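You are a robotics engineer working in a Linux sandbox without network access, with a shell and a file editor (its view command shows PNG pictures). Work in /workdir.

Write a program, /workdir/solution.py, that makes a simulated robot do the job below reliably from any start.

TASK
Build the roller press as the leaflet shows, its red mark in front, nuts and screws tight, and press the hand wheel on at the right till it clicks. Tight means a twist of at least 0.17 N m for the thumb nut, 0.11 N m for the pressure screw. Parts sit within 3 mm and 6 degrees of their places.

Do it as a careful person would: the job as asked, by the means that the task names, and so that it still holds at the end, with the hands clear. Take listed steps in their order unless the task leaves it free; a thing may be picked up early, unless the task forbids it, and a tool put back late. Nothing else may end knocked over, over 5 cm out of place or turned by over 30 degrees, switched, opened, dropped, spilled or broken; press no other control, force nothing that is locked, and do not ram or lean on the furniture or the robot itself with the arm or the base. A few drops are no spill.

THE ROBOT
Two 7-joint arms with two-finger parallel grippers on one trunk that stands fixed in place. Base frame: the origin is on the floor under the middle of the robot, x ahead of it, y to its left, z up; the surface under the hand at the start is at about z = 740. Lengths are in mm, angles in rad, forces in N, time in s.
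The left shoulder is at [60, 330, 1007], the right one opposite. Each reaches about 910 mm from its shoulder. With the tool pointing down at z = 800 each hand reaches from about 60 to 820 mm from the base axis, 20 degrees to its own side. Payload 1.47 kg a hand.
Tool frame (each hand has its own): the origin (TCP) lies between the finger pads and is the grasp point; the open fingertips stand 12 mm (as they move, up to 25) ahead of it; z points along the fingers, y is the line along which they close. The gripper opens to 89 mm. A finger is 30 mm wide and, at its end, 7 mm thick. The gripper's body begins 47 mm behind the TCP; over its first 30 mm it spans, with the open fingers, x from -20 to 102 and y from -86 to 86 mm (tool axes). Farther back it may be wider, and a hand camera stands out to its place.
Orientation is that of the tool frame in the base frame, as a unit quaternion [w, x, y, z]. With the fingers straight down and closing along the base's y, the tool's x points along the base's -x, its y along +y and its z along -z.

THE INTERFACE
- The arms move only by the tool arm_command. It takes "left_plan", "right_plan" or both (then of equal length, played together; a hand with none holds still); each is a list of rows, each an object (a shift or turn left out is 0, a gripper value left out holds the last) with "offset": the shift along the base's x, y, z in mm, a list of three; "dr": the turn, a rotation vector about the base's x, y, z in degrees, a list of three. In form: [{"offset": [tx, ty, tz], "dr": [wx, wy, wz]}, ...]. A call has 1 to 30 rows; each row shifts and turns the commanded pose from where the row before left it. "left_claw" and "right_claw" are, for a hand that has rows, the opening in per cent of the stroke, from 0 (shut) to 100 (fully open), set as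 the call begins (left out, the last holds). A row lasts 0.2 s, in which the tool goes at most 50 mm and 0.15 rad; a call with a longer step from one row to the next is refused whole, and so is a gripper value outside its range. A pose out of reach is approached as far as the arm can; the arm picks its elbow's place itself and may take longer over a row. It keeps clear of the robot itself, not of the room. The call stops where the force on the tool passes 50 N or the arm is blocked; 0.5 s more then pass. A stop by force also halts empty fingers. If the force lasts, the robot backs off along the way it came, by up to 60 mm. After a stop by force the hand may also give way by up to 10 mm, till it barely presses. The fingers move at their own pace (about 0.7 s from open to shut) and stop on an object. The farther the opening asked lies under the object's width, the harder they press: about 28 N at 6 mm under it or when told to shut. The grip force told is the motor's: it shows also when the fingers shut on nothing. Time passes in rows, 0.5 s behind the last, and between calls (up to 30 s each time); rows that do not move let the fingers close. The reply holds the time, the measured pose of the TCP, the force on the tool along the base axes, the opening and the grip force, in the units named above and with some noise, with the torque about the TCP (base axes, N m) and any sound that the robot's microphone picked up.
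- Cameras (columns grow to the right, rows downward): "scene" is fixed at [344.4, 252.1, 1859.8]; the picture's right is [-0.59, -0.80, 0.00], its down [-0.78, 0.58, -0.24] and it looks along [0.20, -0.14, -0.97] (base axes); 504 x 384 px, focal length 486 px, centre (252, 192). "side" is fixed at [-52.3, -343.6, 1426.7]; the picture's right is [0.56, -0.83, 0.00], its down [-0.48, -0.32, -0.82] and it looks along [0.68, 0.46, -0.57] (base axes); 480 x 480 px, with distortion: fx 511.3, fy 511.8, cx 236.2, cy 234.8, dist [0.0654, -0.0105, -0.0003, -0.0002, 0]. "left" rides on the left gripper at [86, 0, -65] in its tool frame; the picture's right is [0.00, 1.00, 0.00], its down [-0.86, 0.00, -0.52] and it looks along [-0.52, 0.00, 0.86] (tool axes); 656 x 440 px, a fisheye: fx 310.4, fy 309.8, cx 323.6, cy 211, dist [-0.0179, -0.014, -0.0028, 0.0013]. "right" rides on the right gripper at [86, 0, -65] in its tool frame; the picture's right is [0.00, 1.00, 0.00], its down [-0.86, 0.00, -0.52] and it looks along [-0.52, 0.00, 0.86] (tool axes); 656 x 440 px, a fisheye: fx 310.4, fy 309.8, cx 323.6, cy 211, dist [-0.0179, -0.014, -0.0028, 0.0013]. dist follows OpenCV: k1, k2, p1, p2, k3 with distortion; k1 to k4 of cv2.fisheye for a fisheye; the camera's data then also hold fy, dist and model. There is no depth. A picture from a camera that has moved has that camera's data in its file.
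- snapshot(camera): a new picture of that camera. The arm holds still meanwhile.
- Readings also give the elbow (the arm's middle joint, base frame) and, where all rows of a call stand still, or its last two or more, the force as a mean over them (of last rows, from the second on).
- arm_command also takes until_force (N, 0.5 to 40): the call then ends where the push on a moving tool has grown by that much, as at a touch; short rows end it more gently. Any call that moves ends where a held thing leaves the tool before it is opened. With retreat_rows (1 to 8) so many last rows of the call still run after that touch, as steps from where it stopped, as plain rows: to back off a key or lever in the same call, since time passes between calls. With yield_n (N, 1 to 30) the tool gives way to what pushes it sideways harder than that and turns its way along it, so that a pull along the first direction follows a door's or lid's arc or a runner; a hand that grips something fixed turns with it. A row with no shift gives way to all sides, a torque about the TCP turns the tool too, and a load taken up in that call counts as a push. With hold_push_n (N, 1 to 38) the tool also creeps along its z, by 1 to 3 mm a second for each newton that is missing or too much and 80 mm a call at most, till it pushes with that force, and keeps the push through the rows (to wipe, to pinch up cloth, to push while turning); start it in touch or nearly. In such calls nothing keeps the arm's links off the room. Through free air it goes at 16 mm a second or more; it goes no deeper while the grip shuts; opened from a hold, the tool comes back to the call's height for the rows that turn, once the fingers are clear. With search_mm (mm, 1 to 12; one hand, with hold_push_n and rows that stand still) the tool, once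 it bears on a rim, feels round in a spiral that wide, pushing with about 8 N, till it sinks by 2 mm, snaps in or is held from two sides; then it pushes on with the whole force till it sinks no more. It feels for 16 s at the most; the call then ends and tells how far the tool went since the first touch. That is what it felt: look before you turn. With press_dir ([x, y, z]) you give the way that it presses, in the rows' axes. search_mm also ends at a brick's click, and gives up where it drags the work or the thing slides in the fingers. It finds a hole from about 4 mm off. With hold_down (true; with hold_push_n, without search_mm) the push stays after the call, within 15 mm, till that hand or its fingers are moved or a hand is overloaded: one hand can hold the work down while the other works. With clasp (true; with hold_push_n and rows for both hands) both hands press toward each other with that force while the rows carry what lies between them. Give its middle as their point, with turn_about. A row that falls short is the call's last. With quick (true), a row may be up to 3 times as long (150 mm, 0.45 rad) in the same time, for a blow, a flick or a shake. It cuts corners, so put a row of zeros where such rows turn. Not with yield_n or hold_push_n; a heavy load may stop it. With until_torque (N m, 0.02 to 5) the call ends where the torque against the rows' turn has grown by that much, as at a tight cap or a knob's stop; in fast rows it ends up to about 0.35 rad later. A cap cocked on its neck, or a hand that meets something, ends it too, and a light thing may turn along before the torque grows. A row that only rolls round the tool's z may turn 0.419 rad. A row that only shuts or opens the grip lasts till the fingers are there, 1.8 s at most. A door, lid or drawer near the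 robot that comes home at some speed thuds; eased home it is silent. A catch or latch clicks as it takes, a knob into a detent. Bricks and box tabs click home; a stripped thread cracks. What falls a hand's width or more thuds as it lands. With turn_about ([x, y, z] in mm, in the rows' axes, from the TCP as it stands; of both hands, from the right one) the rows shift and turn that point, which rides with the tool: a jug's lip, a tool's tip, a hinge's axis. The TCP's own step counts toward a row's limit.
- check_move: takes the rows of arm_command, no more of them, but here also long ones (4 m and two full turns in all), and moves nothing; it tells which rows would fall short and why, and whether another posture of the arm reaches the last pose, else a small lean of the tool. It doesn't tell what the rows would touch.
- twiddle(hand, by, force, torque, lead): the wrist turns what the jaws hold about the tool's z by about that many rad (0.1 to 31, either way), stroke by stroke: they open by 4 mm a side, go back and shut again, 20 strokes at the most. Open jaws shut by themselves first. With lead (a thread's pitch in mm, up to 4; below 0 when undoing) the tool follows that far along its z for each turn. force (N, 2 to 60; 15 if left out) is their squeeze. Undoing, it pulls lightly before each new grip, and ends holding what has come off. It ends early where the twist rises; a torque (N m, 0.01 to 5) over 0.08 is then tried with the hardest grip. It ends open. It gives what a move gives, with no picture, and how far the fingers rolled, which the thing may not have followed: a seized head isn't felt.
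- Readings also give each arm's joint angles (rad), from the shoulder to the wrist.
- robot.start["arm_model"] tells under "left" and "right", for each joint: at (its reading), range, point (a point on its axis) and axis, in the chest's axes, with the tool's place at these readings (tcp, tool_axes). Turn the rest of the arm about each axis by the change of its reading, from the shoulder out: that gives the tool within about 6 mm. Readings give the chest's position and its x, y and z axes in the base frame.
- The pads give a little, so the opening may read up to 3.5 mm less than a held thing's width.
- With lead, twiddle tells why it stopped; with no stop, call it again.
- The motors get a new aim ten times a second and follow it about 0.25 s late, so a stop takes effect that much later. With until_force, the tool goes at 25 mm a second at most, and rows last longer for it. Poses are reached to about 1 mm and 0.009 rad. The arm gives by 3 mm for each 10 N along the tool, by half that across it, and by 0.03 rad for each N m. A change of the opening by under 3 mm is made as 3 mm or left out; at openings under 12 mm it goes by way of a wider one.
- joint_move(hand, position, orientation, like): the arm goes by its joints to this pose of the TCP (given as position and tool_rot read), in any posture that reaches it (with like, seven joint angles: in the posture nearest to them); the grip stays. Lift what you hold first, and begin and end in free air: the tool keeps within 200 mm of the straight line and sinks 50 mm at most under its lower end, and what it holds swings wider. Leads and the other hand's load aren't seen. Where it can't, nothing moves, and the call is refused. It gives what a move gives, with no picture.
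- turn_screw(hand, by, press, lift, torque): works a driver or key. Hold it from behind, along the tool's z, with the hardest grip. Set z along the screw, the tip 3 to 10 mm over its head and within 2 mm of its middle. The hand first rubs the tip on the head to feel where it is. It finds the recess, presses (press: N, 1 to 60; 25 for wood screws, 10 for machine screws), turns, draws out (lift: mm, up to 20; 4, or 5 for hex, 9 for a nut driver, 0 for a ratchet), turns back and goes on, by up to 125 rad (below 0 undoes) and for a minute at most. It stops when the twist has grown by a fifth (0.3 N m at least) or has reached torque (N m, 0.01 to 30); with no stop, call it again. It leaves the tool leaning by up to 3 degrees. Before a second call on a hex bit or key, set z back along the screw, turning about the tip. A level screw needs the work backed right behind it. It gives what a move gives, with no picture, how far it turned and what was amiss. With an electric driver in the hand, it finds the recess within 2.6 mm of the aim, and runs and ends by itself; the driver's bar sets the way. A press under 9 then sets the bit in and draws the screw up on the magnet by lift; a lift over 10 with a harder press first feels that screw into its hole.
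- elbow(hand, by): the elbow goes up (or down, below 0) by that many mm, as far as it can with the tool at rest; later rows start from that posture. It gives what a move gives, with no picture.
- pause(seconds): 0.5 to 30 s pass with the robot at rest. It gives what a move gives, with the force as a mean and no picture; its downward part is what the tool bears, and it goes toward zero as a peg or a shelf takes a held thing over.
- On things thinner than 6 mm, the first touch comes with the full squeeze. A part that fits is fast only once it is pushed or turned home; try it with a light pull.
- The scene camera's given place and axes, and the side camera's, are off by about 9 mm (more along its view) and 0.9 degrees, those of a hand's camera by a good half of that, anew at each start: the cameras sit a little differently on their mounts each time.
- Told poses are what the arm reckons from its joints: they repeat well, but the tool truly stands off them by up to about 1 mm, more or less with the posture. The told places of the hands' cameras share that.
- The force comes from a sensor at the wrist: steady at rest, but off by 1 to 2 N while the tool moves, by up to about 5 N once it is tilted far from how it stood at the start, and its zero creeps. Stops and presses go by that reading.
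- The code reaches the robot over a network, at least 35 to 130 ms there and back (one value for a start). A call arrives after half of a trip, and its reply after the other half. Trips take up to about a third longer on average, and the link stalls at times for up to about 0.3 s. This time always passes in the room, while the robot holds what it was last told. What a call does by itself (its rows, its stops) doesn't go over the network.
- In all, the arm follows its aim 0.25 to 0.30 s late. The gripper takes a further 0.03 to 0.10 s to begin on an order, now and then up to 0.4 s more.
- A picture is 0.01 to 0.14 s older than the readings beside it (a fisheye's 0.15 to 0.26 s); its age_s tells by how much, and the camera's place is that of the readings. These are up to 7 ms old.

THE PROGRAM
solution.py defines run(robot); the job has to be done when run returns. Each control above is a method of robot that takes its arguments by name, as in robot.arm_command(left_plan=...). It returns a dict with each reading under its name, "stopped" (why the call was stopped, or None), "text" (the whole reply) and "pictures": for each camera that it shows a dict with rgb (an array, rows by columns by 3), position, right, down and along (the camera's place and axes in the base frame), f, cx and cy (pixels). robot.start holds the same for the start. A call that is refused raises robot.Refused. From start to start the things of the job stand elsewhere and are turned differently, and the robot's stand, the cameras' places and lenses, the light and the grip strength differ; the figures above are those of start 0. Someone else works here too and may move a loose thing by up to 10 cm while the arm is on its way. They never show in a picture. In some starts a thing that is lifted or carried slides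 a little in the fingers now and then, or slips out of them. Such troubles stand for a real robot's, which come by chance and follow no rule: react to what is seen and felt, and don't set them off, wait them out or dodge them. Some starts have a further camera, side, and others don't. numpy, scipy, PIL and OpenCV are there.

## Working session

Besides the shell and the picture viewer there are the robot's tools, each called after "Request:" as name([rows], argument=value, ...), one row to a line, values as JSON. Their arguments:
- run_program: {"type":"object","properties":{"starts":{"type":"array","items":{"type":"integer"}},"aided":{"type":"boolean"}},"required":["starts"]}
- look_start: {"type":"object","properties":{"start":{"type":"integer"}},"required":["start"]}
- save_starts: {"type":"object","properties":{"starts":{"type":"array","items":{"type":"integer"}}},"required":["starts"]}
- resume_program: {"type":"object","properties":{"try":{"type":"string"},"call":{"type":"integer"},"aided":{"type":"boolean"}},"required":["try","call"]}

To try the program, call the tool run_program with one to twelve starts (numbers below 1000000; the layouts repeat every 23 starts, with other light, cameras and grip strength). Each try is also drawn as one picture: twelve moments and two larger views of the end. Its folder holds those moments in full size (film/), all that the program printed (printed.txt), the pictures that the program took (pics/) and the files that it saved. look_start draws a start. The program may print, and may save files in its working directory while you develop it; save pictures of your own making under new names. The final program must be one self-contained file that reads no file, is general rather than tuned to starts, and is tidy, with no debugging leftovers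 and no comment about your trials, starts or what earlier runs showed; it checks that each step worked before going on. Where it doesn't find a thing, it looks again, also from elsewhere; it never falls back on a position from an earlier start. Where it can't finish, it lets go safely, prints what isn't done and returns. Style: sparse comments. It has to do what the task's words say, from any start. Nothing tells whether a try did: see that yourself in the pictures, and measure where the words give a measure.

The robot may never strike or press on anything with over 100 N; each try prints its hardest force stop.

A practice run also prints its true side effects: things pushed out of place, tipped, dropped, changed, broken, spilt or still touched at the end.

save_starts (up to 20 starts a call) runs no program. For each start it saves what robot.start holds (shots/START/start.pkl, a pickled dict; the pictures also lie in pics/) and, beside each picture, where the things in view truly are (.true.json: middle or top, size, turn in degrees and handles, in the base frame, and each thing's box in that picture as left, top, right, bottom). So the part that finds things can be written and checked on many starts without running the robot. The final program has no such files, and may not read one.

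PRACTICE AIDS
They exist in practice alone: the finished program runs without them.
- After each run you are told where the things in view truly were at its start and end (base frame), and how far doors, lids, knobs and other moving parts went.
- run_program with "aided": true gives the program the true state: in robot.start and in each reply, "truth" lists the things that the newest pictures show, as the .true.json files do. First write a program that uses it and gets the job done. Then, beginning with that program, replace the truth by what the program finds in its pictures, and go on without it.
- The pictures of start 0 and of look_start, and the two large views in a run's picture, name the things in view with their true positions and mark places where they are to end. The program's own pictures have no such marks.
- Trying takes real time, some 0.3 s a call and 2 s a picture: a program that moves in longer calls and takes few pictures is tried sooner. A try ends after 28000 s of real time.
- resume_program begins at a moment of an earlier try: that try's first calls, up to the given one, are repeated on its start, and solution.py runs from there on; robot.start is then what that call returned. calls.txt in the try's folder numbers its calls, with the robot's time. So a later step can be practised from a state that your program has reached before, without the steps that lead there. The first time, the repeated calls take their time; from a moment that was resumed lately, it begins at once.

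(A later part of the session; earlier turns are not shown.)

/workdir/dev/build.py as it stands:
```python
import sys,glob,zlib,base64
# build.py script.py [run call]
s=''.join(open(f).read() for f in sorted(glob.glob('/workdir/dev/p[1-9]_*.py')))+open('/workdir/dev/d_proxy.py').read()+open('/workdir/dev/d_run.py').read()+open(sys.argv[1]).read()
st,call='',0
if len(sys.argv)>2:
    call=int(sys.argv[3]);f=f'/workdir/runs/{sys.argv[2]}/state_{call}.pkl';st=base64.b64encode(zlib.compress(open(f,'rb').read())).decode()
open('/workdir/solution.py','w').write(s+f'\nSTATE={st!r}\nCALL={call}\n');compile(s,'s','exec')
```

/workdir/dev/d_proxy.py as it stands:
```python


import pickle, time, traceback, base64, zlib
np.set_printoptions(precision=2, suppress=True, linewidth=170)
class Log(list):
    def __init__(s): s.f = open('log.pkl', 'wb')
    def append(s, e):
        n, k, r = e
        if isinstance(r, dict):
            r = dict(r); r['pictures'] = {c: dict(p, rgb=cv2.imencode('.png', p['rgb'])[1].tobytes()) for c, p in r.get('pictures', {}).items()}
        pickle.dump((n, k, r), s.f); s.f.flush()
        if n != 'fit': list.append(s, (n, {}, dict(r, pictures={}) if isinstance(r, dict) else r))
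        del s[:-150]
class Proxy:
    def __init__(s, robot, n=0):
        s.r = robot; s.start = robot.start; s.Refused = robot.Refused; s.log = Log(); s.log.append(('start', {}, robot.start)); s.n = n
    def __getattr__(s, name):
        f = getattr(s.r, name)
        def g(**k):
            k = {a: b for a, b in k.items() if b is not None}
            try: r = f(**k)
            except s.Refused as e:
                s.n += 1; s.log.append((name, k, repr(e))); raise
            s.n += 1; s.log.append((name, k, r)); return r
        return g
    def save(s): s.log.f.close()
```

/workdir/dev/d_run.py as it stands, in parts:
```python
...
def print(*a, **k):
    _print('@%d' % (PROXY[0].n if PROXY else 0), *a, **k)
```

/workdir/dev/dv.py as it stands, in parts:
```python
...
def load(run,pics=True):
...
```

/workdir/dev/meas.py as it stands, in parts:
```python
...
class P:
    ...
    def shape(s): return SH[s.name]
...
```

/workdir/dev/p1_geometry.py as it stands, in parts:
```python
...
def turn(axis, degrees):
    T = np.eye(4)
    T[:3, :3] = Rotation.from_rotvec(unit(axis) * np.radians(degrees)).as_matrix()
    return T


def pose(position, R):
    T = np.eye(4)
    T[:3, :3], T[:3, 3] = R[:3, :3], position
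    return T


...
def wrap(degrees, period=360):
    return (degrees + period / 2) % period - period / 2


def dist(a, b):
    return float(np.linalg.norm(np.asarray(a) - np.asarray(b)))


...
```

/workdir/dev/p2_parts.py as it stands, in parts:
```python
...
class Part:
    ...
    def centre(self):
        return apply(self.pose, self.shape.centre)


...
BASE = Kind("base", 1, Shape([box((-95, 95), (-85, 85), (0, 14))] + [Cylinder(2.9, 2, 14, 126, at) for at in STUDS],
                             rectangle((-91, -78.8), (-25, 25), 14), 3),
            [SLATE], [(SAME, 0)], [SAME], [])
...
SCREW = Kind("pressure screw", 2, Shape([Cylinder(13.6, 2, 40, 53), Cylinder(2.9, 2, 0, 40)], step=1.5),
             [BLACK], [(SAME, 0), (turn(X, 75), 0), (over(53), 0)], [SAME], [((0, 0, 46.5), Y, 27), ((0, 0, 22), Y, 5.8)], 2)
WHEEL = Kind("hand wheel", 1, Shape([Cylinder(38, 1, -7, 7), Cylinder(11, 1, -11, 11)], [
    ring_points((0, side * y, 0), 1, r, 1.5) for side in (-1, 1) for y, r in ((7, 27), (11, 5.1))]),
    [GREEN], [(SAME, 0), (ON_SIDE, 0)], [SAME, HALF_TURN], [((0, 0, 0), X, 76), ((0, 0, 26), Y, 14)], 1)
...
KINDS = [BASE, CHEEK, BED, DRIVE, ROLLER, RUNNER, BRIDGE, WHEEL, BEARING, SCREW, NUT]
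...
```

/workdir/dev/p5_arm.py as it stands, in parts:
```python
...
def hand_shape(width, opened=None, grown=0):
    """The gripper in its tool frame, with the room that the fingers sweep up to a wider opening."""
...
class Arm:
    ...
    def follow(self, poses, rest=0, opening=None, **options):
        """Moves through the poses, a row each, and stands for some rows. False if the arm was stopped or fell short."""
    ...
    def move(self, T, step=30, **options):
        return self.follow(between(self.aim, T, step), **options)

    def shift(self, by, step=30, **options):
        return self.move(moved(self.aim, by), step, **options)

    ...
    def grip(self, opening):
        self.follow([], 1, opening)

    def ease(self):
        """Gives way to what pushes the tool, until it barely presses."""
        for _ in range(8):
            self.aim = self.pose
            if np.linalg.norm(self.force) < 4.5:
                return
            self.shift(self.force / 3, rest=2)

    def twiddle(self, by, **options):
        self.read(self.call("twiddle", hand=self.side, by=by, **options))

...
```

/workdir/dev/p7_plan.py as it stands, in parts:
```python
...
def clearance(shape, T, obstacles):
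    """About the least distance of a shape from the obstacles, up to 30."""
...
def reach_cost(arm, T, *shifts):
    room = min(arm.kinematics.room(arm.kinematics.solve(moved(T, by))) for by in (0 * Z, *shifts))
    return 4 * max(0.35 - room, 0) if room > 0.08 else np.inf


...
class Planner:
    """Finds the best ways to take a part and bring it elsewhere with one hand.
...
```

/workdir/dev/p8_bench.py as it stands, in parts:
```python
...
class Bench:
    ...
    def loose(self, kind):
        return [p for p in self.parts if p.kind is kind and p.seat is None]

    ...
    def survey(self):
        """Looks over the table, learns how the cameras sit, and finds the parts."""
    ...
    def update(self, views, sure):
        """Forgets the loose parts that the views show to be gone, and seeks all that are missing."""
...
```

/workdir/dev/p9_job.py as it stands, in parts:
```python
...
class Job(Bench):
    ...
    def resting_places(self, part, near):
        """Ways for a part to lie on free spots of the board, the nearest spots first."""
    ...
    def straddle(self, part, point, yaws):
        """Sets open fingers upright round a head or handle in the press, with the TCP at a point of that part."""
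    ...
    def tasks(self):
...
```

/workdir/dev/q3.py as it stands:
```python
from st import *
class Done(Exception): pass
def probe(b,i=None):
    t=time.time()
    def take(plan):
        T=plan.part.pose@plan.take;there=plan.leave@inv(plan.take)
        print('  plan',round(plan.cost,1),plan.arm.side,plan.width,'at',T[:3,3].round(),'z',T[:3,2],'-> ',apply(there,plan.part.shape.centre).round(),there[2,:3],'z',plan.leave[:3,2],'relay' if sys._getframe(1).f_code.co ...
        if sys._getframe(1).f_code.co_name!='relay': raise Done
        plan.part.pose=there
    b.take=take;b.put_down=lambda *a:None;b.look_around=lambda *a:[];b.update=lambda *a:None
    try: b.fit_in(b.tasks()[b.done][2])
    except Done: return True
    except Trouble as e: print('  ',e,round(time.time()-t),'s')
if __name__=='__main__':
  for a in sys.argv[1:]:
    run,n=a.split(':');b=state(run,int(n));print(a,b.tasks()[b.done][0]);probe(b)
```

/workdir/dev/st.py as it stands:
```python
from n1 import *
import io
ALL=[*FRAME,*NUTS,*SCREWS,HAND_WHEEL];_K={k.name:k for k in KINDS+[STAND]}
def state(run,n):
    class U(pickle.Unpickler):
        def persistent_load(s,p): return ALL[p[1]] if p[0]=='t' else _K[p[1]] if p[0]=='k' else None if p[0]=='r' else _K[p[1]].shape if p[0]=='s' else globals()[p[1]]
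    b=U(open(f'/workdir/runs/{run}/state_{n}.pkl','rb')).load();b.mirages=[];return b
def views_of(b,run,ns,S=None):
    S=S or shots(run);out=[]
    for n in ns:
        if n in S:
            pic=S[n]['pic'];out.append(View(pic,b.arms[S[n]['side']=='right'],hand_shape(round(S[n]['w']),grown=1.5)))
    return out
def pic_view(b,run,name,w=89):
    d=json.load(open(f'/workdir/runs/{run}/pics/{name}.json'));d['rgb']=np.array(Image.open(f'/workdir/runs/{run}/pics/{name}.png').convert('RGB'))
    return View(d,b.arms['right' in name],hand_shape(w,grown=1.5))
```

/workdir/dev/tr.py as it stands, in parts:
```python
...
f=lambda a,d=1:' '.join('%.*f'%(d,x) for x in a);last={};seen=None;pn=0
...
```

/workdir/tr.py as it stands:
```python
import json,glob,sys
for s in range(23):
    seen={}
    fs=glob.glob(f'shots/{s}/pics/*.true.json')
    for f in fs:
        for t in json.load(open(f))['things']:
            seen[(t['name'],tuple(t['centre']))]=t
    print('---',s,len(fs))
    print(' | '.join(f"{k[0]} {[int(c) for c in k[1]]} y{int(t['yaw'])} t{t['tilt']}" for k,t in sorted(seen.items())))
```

View /workdir/a.png

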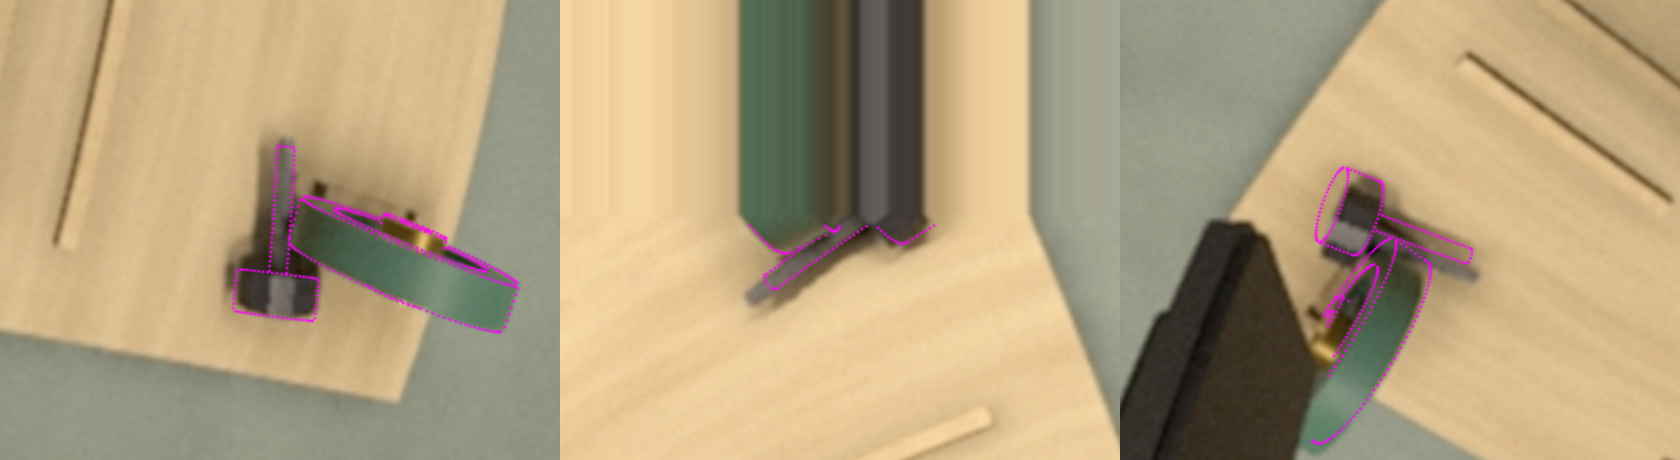

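```bash
cd /workdir/dev; export OMP_NUM_THREADS=1; cat > q4.py <<'E'
from q3 import *
b=state('039_start8',658);_K={k.name:k for k in KINDS}
for nm,T in pickle.load(open('c1020.pkl','rb')): b.loose(_K[nm])[0].pose=T
p=b.loose(SCREW)[0];print(len(list(b.resting_places(p,p.centre[:2]))),np.array(b.vacated).round().tolist())
P=Planner(p,b.arms,b.parts+b.fixed,anyhow=True);out=[]
for s,w,poses in P.starts:
    for c,G in poses:
        for _,L,T in s.ways:
            if _<1.1:
                h=hand_shape(round(w),round(min(w+7,89)));gaps=[(round(float(clearance(h,L@G,[o])),1),getattr(o,'kind',None) and o.kind.name) for o in P.others if dist(o.centre,p.centre)<700]
                out.append((min(gaps,key=lambda g:g[0]),w,T[:3,2].round(2).tolist(),(L@G)[:3,3].round().tolist(),round(reach_cost(b.arms[1],T,55*Z,15*Z-25*T[:3,2]),1)))
for o in sorted(out,key=lambda o:-o[0][0])[:8]: print(o)
probe(b)
E
timeout 580 python q4.py
```

```text
36 [[660.0, 366.0], [660.0, 428.0], [552.0, 614.0], [506.0, 356.0], [502.0, 349.0], [493.0, 575.0], [493.0, 507.0], [491.0, 53.0], [490.0, 106.0], [491.0, -1.0], [491.0, -53.0]]
((6.9, 'hand wheel'), 27, [-0.25, -0.02, -0.97], [694.0, -189.0, 784.0], inf)
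((5.9, 'hand wheel'), 27, [-0.0, 0.0, -1.0], [689.0, -189.0, 784.0], 0)
((5.9, 'hand wheel'), 27, [-0.0, 0.0, -1.0], [689.0, -189.0, 784.0], 0)
((5.8, 'hand wheel'), 27, [-0.0, 0.0, -1.0], [689.0, -189.0, 781.0], 0)
((5.8, 'hand wheel'), 27, [-0.0, 0.0, -1.0], [689.0, -189.0, 781.0], 0)
((5.7, None), 27, [-0.03, 0.26, -0.97], [690.0, -195.0, 781.0], 0)
((5.7, None), 27, [-0.03, 0.26, -0.97], [690.0, -195.0, 781.0], 0)
((5.6, 'hand wheel'), 27, [-0.0, 0.0, -1.0], [689.0, -189.0, 778.0], 0)
  plan 5.3 right 27 at [ 690. -195.  778.] z [-0.07  0.7  -0.71] ->  [605. 167. 876.] [-0.  0.  1.] z [ 0.    0.5  -0.87] direct 1 s
```

```bash
cd /workdir/runs/041_start1020; ls pics/*.png | wc -l; ls pics/*.png | head -24 | xargs -n1 basename | tr '\n' ' '; cat ../../dev/t13.py; awk '$4=="snapshot"{printf "%s ", $1}' calls.txt | tail -c 200; sed -n '760,775p' calls.txt
```

```text
135
000_left.png 000_right.png 000_scene.png 000_side.png 005_left.png 008_left.png 011_left.png 015_left.png 019_left.png 023_right.png 026_right.png 029_right.png 033_right.png 037_left.png 050_left.png 053_left.png 055_left.png 058_left.png 065_left.png 067_left.png 081_left.png 083_left.png 090_left.png 092_left.png from st import *
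for run in sys.argv[1:]:
    L=load(run);R=FakeRobot(L);J=Job(R);A={a.side:a for a in J.arms}
    snaps=[(k['camera'],r['pictures'][k['camera']]) for n,k,r in L if n=='snapshot'][:9];del L
    Arm.swing_to=lambda *a:None
    J.overview=lambda:[View(p,A[c],hand_shape(89,grown=1.5)) for c,p in snaps]
    t=time.process_time();J.survey()
    n=sorted(int(f.split('_')[-1][:-4]) for f in glob.glob(f'/workdir/runs/{run}/state_*.pkl'))[1];b=state(run,n)
    worst=max((min([dist(p.centre,q.centre) for q in J.parts if q.kind is p.kind]+[99]),p.kind.name) for p in b.parts)
    print(run,len(J.parts),len(b.parts),'worst %.1f %s'%worst,'nuts',[(round(float(p.pose[2,2]),1),round(float(p.quality),2)) for p in J.loose(NUT)],'minq %.2f'%min(p.quality for p in J.parts),'cpu %.0f'%(time.process_time()-t),flush=True)
398 401 404 412 414 421 423 432 435 437 447 449 455 457 466 469 472 482 484 555 626 698 727 733 735 746 749 759 762 772 774 776 781 783 785 790 792 794 799 801 803 808 810 812 817 819 821 826 828 830 760 2094.9 s arm_command
761 2101.7 s arm_command
762 2101.8 s snapshot
763 2102.7 s arm_command
764 2104.6 s arm_command
765 2106.2 s arm_command
766 2107.7 s arm_command
767 2109.2 s arm_command
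768 2110.4 s arm_command
769 2111.9 s arm_command
770 2113.3 s arm_command
771 2116.9 s arm_command
772 2117.1 s snapshot
773 2122.6 s arm_command
774 2122.7 s snapshot
775 2128.2 s arm_command
```

```bash
cd /workdir/dev; export OMP_NUM_THREADS=1; cat >> st.py <<'E'
def survey_of(run,like=('039_start8',0)):
    J=state(*like);names=[os.path.basename(f)[:-4] for f in sorted(glob.glob(f'/workdir/runs/{run}/pics/*.png'))][4:13]
    Arm.swing_to=lambda *a:None
    J.overview=lambda:[pic_view(J,run,n) for n in names]
    J.survey();del J.overview;return J
E
cat > q7.py <<'E'
from q3 import *
run='041_start1020';J=survey_of(run)
print([(f.centre.round().tolist(),(f.shape.hi-f.shape.lo).round().tolist()) for f in J.fixed[3:]])
print([(p.kind.name,p.centre.round().tolist()) for p in J.loose(SCREW)+J.loose(WHEEL)])
b=state('039_start8',658);b.arms,b.fixed,b.board,b.half=J.arms,J.fixed,J.board,J.half
b.parts=[p for p in b.parts if p.seat is not None or p.kind is BASE]+J.loose(WHEEL)
for ns in ((830,832,834),(839,841,843),(848,850,852)):
    V=[pic_view(b,run,f'{i}_right') for i in ns];b.update(V,.5)
    print([(p.kind.name,p.centre.round().tolist(),p.pose[:3,2].round(2).tolist(),round(p.quality,2),p.level) for p in b.parts if p.seat is None][1:])
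    keep=[(p,p.pose) for p in b.parts];probe(b)
    for p,T in keep: p.pose=T
pickle.dump([(f.shape.solids[0] if not hasattr(f,'kind') else None,f.pose) for f in b.fixed],open('f1020.pkl','wb')) if 0 else 0
E
timeout 580 python q7.py
```

```text
[([482.0, -384.0, 788.0], [44.0, 44.0, 96.0]), ([576.0, -386.0, 788.0], [56.0, 48.0, 96.0]), ([600.0, -308.0, 788.0], [80.0, 68.0, 96.0]), ([686.0, 802.0, 788.0], [180.0, 152.0, 96.0]), ([491.0, -176.0, 751.0], [18.0, 18.0, 10.0]), ([491.0, -116.0, 751.0], [18.0, 18.0, 10.0])]
[('pressure screw', [514.0, -192.0, 759.0]), ('pressure screw', [491.0, -116.0, 773.0]), ('hand wheel', [718.0, -153.0, 784.0])]
[('hand wheel', [719.0, -153.0, 784.0], [-0.0, -0.0, 1.0], 0.75, True), ('pressure screw', [686.0, -155.0, 758.0], [0.24, -0.97, 0.04], np.float32(0.68), False)]
   no way was found to take the pressure screw 18 s
[('hand wheel', [719.0, -153.0, 784.0], [-0.0, -0.0, 1.0], 0.75, True), ('pressure screw', [686.0, -155.0, 758.0], [0.24, -0.97, 0.04], np.float32(0.68), False)]
   no way was found to take the pressure screw 17 s
[('hand wheel', [719.0, -153.0, 784.0], [-0.0, -0.0, 1.0], 0.75, True), ('pressure screw', [686.0, -155.0, 758.0], [0.24, -0.97, 0.04], np.float32(0.68), False)]
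   no way was found to take the pressure screw 16 s
```

```bash
cd /workdir/dev; export OMP_NUM_THREADS=1; cat > q8.py <<'E'
from dv import *
for run in sys.argv[1:]:
    L=load(run,False);task='';line='';first=True
    for nm,k,r in L[1:]:
        if nm=='mark':
            if line: print(run[4:],task[:9],line)
            task=k['name'];line='';last=None
        elif isinstance(r,dict) and nm in('arm_command','twiddle') and ('tighten a thumb' in task or 'screw a thumb' in task):
            s=k.get('hand') or ('left' if 'left_plan' in k else 'right');P=np.array(r[s+'_position'])
            if first and r.get('truth'): first=False
            N=[t for t in r.get('truth') or [] if 'nut' in str(t.get('name',t)) and dist(np.array(t.get('middle'))[:2],P[:2])<9]
            if not N or P[2]>900: continue
            y=N[0].get('turn',N[0].get('turned',N[0].get('turn_deg')))
            if y is None: print(N[0]);sys.exit()
            d=0 if last is None else wrap(last-y);last=y
            tag='T' if nm=='twiddle' else 'P' if k.get('hold_push_n') else 'c' if len(k.get(s+'_plan',[]))==2 and r[s+'_width']<23 and any(k[s+'_plan'][0].get('dr',[0])) else ''
            if tag or abs(d)>=1: line+=' %s%+.0f(%.2f)'%(tag,d,r[s+'_moment'][2])
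E
python q8.py 039_start19 037_start14 039_start9 | cut -c1-330
```

```text
Traceback (most recent call last):
  File "/workdir/dev/q8.py", line 11, in <module>
    N=[t for t in r.get('truth') or [] if 'nut' in str(t.get('name',t)) and dist(np.array(t.get('middle'))[:2],P[:2])<9]
                                                                                 ~~~~~~~~~~~~~~~~~~~~~~~~~^^^^
IndexError: too many indices for array: array is 0-dimensional, but 1 were indexed
```

```bash
cd /workdir/dev; export OMP_NUM_THREADS=1; python - <<'E'
from dv import *
L=load('039_start19',False)
for nm,k,r in L:
    if nm=='twiddle':
        print([t for t in r['truth'] if 'nut' in str(t)][:1], len(r['truth']));print(r['text'][-600:]);break
E
```

```text
[{'name': 'thumb nut', 'centre': [705.0, 240.0, 872.0], 'size': [22.0, 22.0, 14.0], 'yaw': 170.0, 'tilt': 0, 'foot_top_z': [865.0, 879.0]}] 16
finger_force: 0.0
left_joint angles: [-0.112, 0.719, 0.372, 1.274, -0.255, 1.18, -2.548]
left_elbow: [290.9, 336.9, 1194.9]
right_position: [401.4, -479.8, 1020.2]
right_tool_rot: [-0.002, 0.985, -0.175, -0.001]
right_contact_force: [-0.4, 0.1, 0.3]
right_mean force: [-0.43, 0.1, 0.32]
right_moment: [0.0, -0.05, 0.01]
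right_width: 88.9
right_finger_force: 0.0
right_joint angles: [2.159, 0.407, -2.66, 2.236, 0.195, 1.278, -0.241]
right_elbow: [40.0, -255.9, 1295.0]
chest position: [-0.1, 0.1, 1006.9]
chest axes: [[1.0, 0.0, 0.0], [0.0, 1.0, 0.0], [0.0, 0.0, 1.0]]
fingers rolled: 18.5
strokes: 7
```

```bash
cd /workdir/dev; export OMP_NUM_THREADS=1; sed -i "s/t.get('middle')/t['centre']/; s/y=N\[0\].get('turn'.*/y=N[0]['yaw']/" q8.py; python q8.py 039_start19 037_start14 039_start9 039_start15 | cut -c1-330
```

```text
start19 17 screw   T-21(-0.01) T-169(-0.01) T-109(-0.01)
start19 21 screw   T-19(-0.01) T-179(0.00) T-156(-0.02)
start19 24 tighte  P+8(0.24) P+3(0.24) c+0(0.12) c+0(0.11) c+0(0.15) c+1(0.16) c+0(0.12) c+0(0.09) P+1(0.24) P+0(0.26) c+0(0.15) c+1(0.10) c+0(0.11) c+0(0.12) c+0(0.11) c+0(0.04) P+0(0.27) P+2(0.29) +1(-0.03) c+0(0.17) c+0(0.21) c+0(0.18) c+0(0.14) c+0(0.22) c+0(0.27)
start19 26 tighte  P+11(0.15) P+3(0.23) c+0(0.16) c+1(0.14) c+0(0.18) c+0(0.13) c+0(0.16) c+0(0.17) P+1(0.23) P+3(0.24) c+0(0.15) c+0(0.12) c+0(0.13) c+1(0.13) c+0(0.09) c+0(0.16) P+1(0.18) +1(-0.01) P+0(0.23) c+0(0.16) c+0(0.13) c+0(0.13) c+0(0.13) c+0(0.12) c+0(0.14)
start14 18 screw   T+13(-0.02) T+159(-0.02) T-166(-0.01)
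start14 20 screw   T-21(-0.03) T+179(-0.04) T-154(-0.03)
start14 24 tighte  P+11(0.26) P+8(0.15) c+0(0.10) c+0(0.09) c+0(0.12) c+0(0.10) c+0(0.17) c+0(0.15) P+6(0.13) P+1(0.15) c+0(0.09) c+0(0.09) c+0(0.07) c+0(0.07) c+0(0.11) c+0(0.17) P+3(0.20) P+0(0.25) c+0(0.11) c+0(0.11) c+0(0.13) c+0(0.09) c+0(0.09) c+0(0.16)
start14 25 tighte  P+4(0.18) P+3(0.16) c+1(0.13) c+0(0.11) c+0(0.11) c+0(0.10) c+0(0.12) c+0(0.09) P+2(0.23) P+1(0.26) c+0(0.17) c+0(0.15) c+0(0.13) c+0(0.11) c+0(0.14) c+0(0.12) P+1(0.18) P+1(0.28) c+0(0.14) c+0(0.17) c+0(0.13) c+0(0.10) c+0(0.12) c+0(0.14)
start9 19 screw   T+1(0.02) T-180(0.02) T-173(0.02)
start9 21 screw   T-9(0.02) T-180(0.02) T-171(0.02)
start9 25 tighte  P+29(0.29) P+0(0.32) c+0(0.37) c+0(0.33) c+0(0.34) c+0(0.48) c+0(0.38) c+0(0.29)
start9 26 tighte  P+16(0.27) P+15(0.35) c+0(0.21) c+0(0.21) c+0(0.21) c+0(0.22) c+0(0.23) c+0(0.21) P+1(0.40) P+0(0.31) c+0(0.18) c+0(0.19) c+1(0.31) c+0(0.29) c+0(0.27) c+0(0.14) +1(0.03)
start15 19 screw   T-1(0.00) T+178(0.00) T-169(-0.02) T+3(-0.01)
start15 21 screw   T-19(0.00) T-169(0.00) T-169(0.00) T-1(0.01)
start15 25 tighte  P+6(0.26) P+3(0.33) c+0(0.16) c+0(0.19) c+0(0.24) c+0(0.20) c+0(0.26) c+1(0.31) -1(-0.01)
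start15 26 tighte  P+4(0.14) +1(0.00) P+3(0.24) c+1(0.19) c+0(0.15) c+0(0.19) c+0(0.18) c+1(0.11) c+0(0.13) P+1(0.24) P+4(0.20) c+0(0.19) c+1(0.21) c+0(0.18) c+0(0.19) c+0(0.19) c+0(0.19) P+1(0.15) P+1(0.29) c+0(0.14) c+0(0.16) c+0(0.17) c+1(0.18) c+0(0.19) c+0(0.18)
```

```bash
cd /workdir/dev; export OMP_NUM_THREADS=1; python tr.py 037_start14 | grep "^== \(1[5-9]\|2[0-4]\)" | tr '\n' ' '; cat > s6.py <<'E'
def script(b, R):
    step = b.tasks()[b.done][2]; part = b.placed[step]
    arm = b.straddle(part, 28 * Z, (120, 300))
    S = dict(last=None, sum=0)
    def yaw():
        r = [e for e in R.log if isinstance(e[2], dict) and e[2].get('truth')][-1][2]
        N = [t for t in r['truth'] if 'nut' in t['name'] and dist(t['centre'][:2], arm.pose[:2, 3]) < 9]
        if not N: return -999
        y = N[0]['yaw']; S['sum'] += 0 if S['last'] is None else wrap(S['last'] - y); S['last'] = y; return round(S['sum'])
    for by in (18, 15.5): arm.twiddle(by, lead=1, torque=0.25, force=30)
    arm.ease(); arm.shift(30 * Z, 10, rest=1)
    part.seat = step.seat
    arm = b.straddle(part, 28.5 * Z, (120, 300)); top = arm.pose; yaw()
    def begin():
        arm.grip(34); arm.move(top); arm.follow([], 2); idle = arm.moment[2]; arm.grip(0); return idle
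    for stroke in range(6):
        idle = begin(); out = []; y0 = yaw()
        for i in range(8):
            arm.follow([arm.aim @ turn(Z, 4), arm.aim @ turn(Z, 8)]); out.append('%d:%.2f' % (yaw(), arm.moment[2] - idle))
        print('slow', ' '.join(out))
        if yaw() - y0 < 8: break
    def trial(name, n, f):
        out = []
        for _ in range(n):
            idle = begin(); f(); out.append('%d:%.2f' % (yaw(), arm.moment[2] - idle))
            if arm.stopped: out.append('(%s)' % arm.stopped[:28])
            arm.ease()
        print(name, ' '.join(out))
    turns = lambda s, e: [top @ turn(Z, a) for a in range(s, e + 1, s)]
    trial('until0.2', 2, lambda: arm.follow(turns(3, 60), until_torque=0.2))
    trial('until0.3', 2, lambda: arm.follow(turns(3, 60), until_torque=0.3))
    trial('steady', 2, lambda: arm.follow(turns(3, 60)))
    trial('fast', 3, lambda: arm.follow(turns(22, 66)))
    trial('twiddle', 2, lambda: arm.twiddle(3, lead=1, torque=0.5, force=60))
    trial('push7', 4, lambda: arm.follow(turns(3, 60), hold_push_n=7))
    trial('push15', 3, lambda: arm.follow(turns(3, 60), hold_push_n=15))
    trial('push25', 2, lambda: arm.follow(turns(3, 60), hold_push_n=25))
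    idle = begin(); out = []
    for i in range(8):
        arm.follow([arm.aim @ turn(Z, -4), arm.aim @ turn(Z, -8)]); out.append('%d:%.2f' % (yaw(), arm.moment[2] - idle))
    print('undo', ' '.join(out)); arm.grip(34); arm.shift(30 * Z, 10, rest=1)
E
```

```text
== 15 fit a thumb nut @ 367 == 16 screw a thumb nut down @ 390 == 17 fit a thumb nut @ 404 == 18 screw a thumb nut down @ 424 == 19 fit a thumb nut @ 435 == 20 screw a thumb nut down @ 457 == 21 fit a thumb nut @ 468 == 22 screw a thumb nut down @ 487 == 23 tighten a thumb nut @ 497 == 24 tighten a thumb nut @ 570 
```

```bash
cd /workdir/dev; export OMP_NUM_THREADS=1; python build.py s6.py 037_start14 424
```

```text
(no output)
```

Request:
resume_program(try="037_start14", call=424, aided=true)

```text
start 14: the program ran to its end; ended at 1432 s after 209 calls; force stops 0; side effects: none; picture: runs/042_start14/film.png
truly, at the start (base frame, mm): press base middle [689.0, 199.0, 809.0], turned -86.0 degrees; bed roller middle [672.0, -18.0, 762.0], turned -180.0 degrees; drive roller middle [737.0, -31.0, 762.0], turned -180.0 degrees; side cheek middle [663.0, 322.0, 792.0], turned -90.0 degrees; thin runner middle [613.0, -18.0, 754.0], turned -180.0 degrees; brass bearing middle [460.0, 326.0, 758.0], turned 34.0 degrees; brass bearing middle [496.0, 462.0, 758.0], turned -90.0 degrees; red bridge middle [605.0, -153.0, 757.0], turned -90.0 degrees; side cheek middle [663.0, 384.0, 792.0], turned -90.0 degrees; thin runner middle [563.0, -18.0, 754.0], turned -180.0 degrees; brass bearing middle [459.0, 401.0, 758.0], turned -137.0 degrees; brass bearing middle [496.0, 530.0, 758.0], turned -90.0 degrees; red bridge middle [606.0, -208.0, 757.0], turned -90.0 degrees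; sliding bed middle [647.0, 558.0, 762.0], turned 134.0 degrees; thumb nut middle [495.0, 61.0, 753.0], turned -90.0 degrees; thumb nut middle [495.0, 8.0, 753.0], turned -90.0 degrees
truly, at the end (base frame, mm): press base middle [622.0, 196.0, 809.0], turned -88.0 degrees; bed roller middle [622.0, 196.0, 787.0], turned 2.0 degrees; drive roller middle [622.0, 182.0, 825.0], turned -178.0 degrees; side cheek middle [620.0, 259.0, 806.0], turned -88.0 degrees; thin runner middle [692.0, 199.0, 795.0], turned 2.0 degrees; brass bearing middle [620.0, 259.0, 782.0], turned 92.0 degrees; brass bearing middle [620.0, 259.0, 830.0], turned -88.0 degrees; red bridge middle [620.0, 259.0, 857.0], turned -87.0 degrees; side cheek middle [625.0, 134.0, 806.0], turned -88.0 degrees; thin runner middle [552.0, 194.0, 795.0], turned 2.0 degrees; brass bearing middle [625.0, 133.0, 782.0], turned -88.0 degrees; brass bearing middle [625.0, 134.0, 830.0], turned 92.0 degrees; red bridge middle [625.0, 134.0, 857.0], turned -88.0 degrees; sliding bed middle [622.0, 196.0, 814.0], turned -88.0 degrees; thumb nut middle [590.0, 258.0, 869.0], turned -114.0 degrees; thumb nut middle [495.0, 8.0, 753.0], turned -90.0 degrees
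@454 slow 8:0.00 15:0.02 24:0.02 31:0.02 39:0.01 48:0.02 55:0.01 63:0.01
@466 slow 72:0.01 80:0.01 87:0.01 95:0.02 103:0.02 111:0.01 120:0.01 127:0.00
@478 slow 136:0.01 144:0.01 151:0.00 159:0.00 167:0.03 176:0.00 183:0.00 191:0.00
@490 slow 199:0.00 207:0.00 215:0.02 223:0.02 231:0.02 239:0.02 247:0.11 249:0.14
@502 slow 251:0.19 252:0.17 253:0.14 253:0.14 253:0.13 253:0.20 254:0.18 254:0.16
@512 until0.2 254:-0.11 (stopped in row 2 (left hand)) 254:-0.14 (stopped in row 3 (left hand))
@522 until0.3 256:0.14 258:0.19
@532 steady 259:0.19 260:0.16
@547 fast 260:0.17 260:0.12 261:0.15
@557 twiddle 262:-0.01 263:0.00
@581 push7 263:0.17 264:0.23 265:0.25 265:0.27
@603 push15 266:0.36 267:0.26 267:0.29
@619 push25 269:0.32 271:0.31
@631 undo 270:-0.20 270:-0.12 270:-0.10 270:-0.16 270:-0.20 269:-0.18 269:-0.16 269:-0.17
@633 real 1133 cpu 4 MB 100
```

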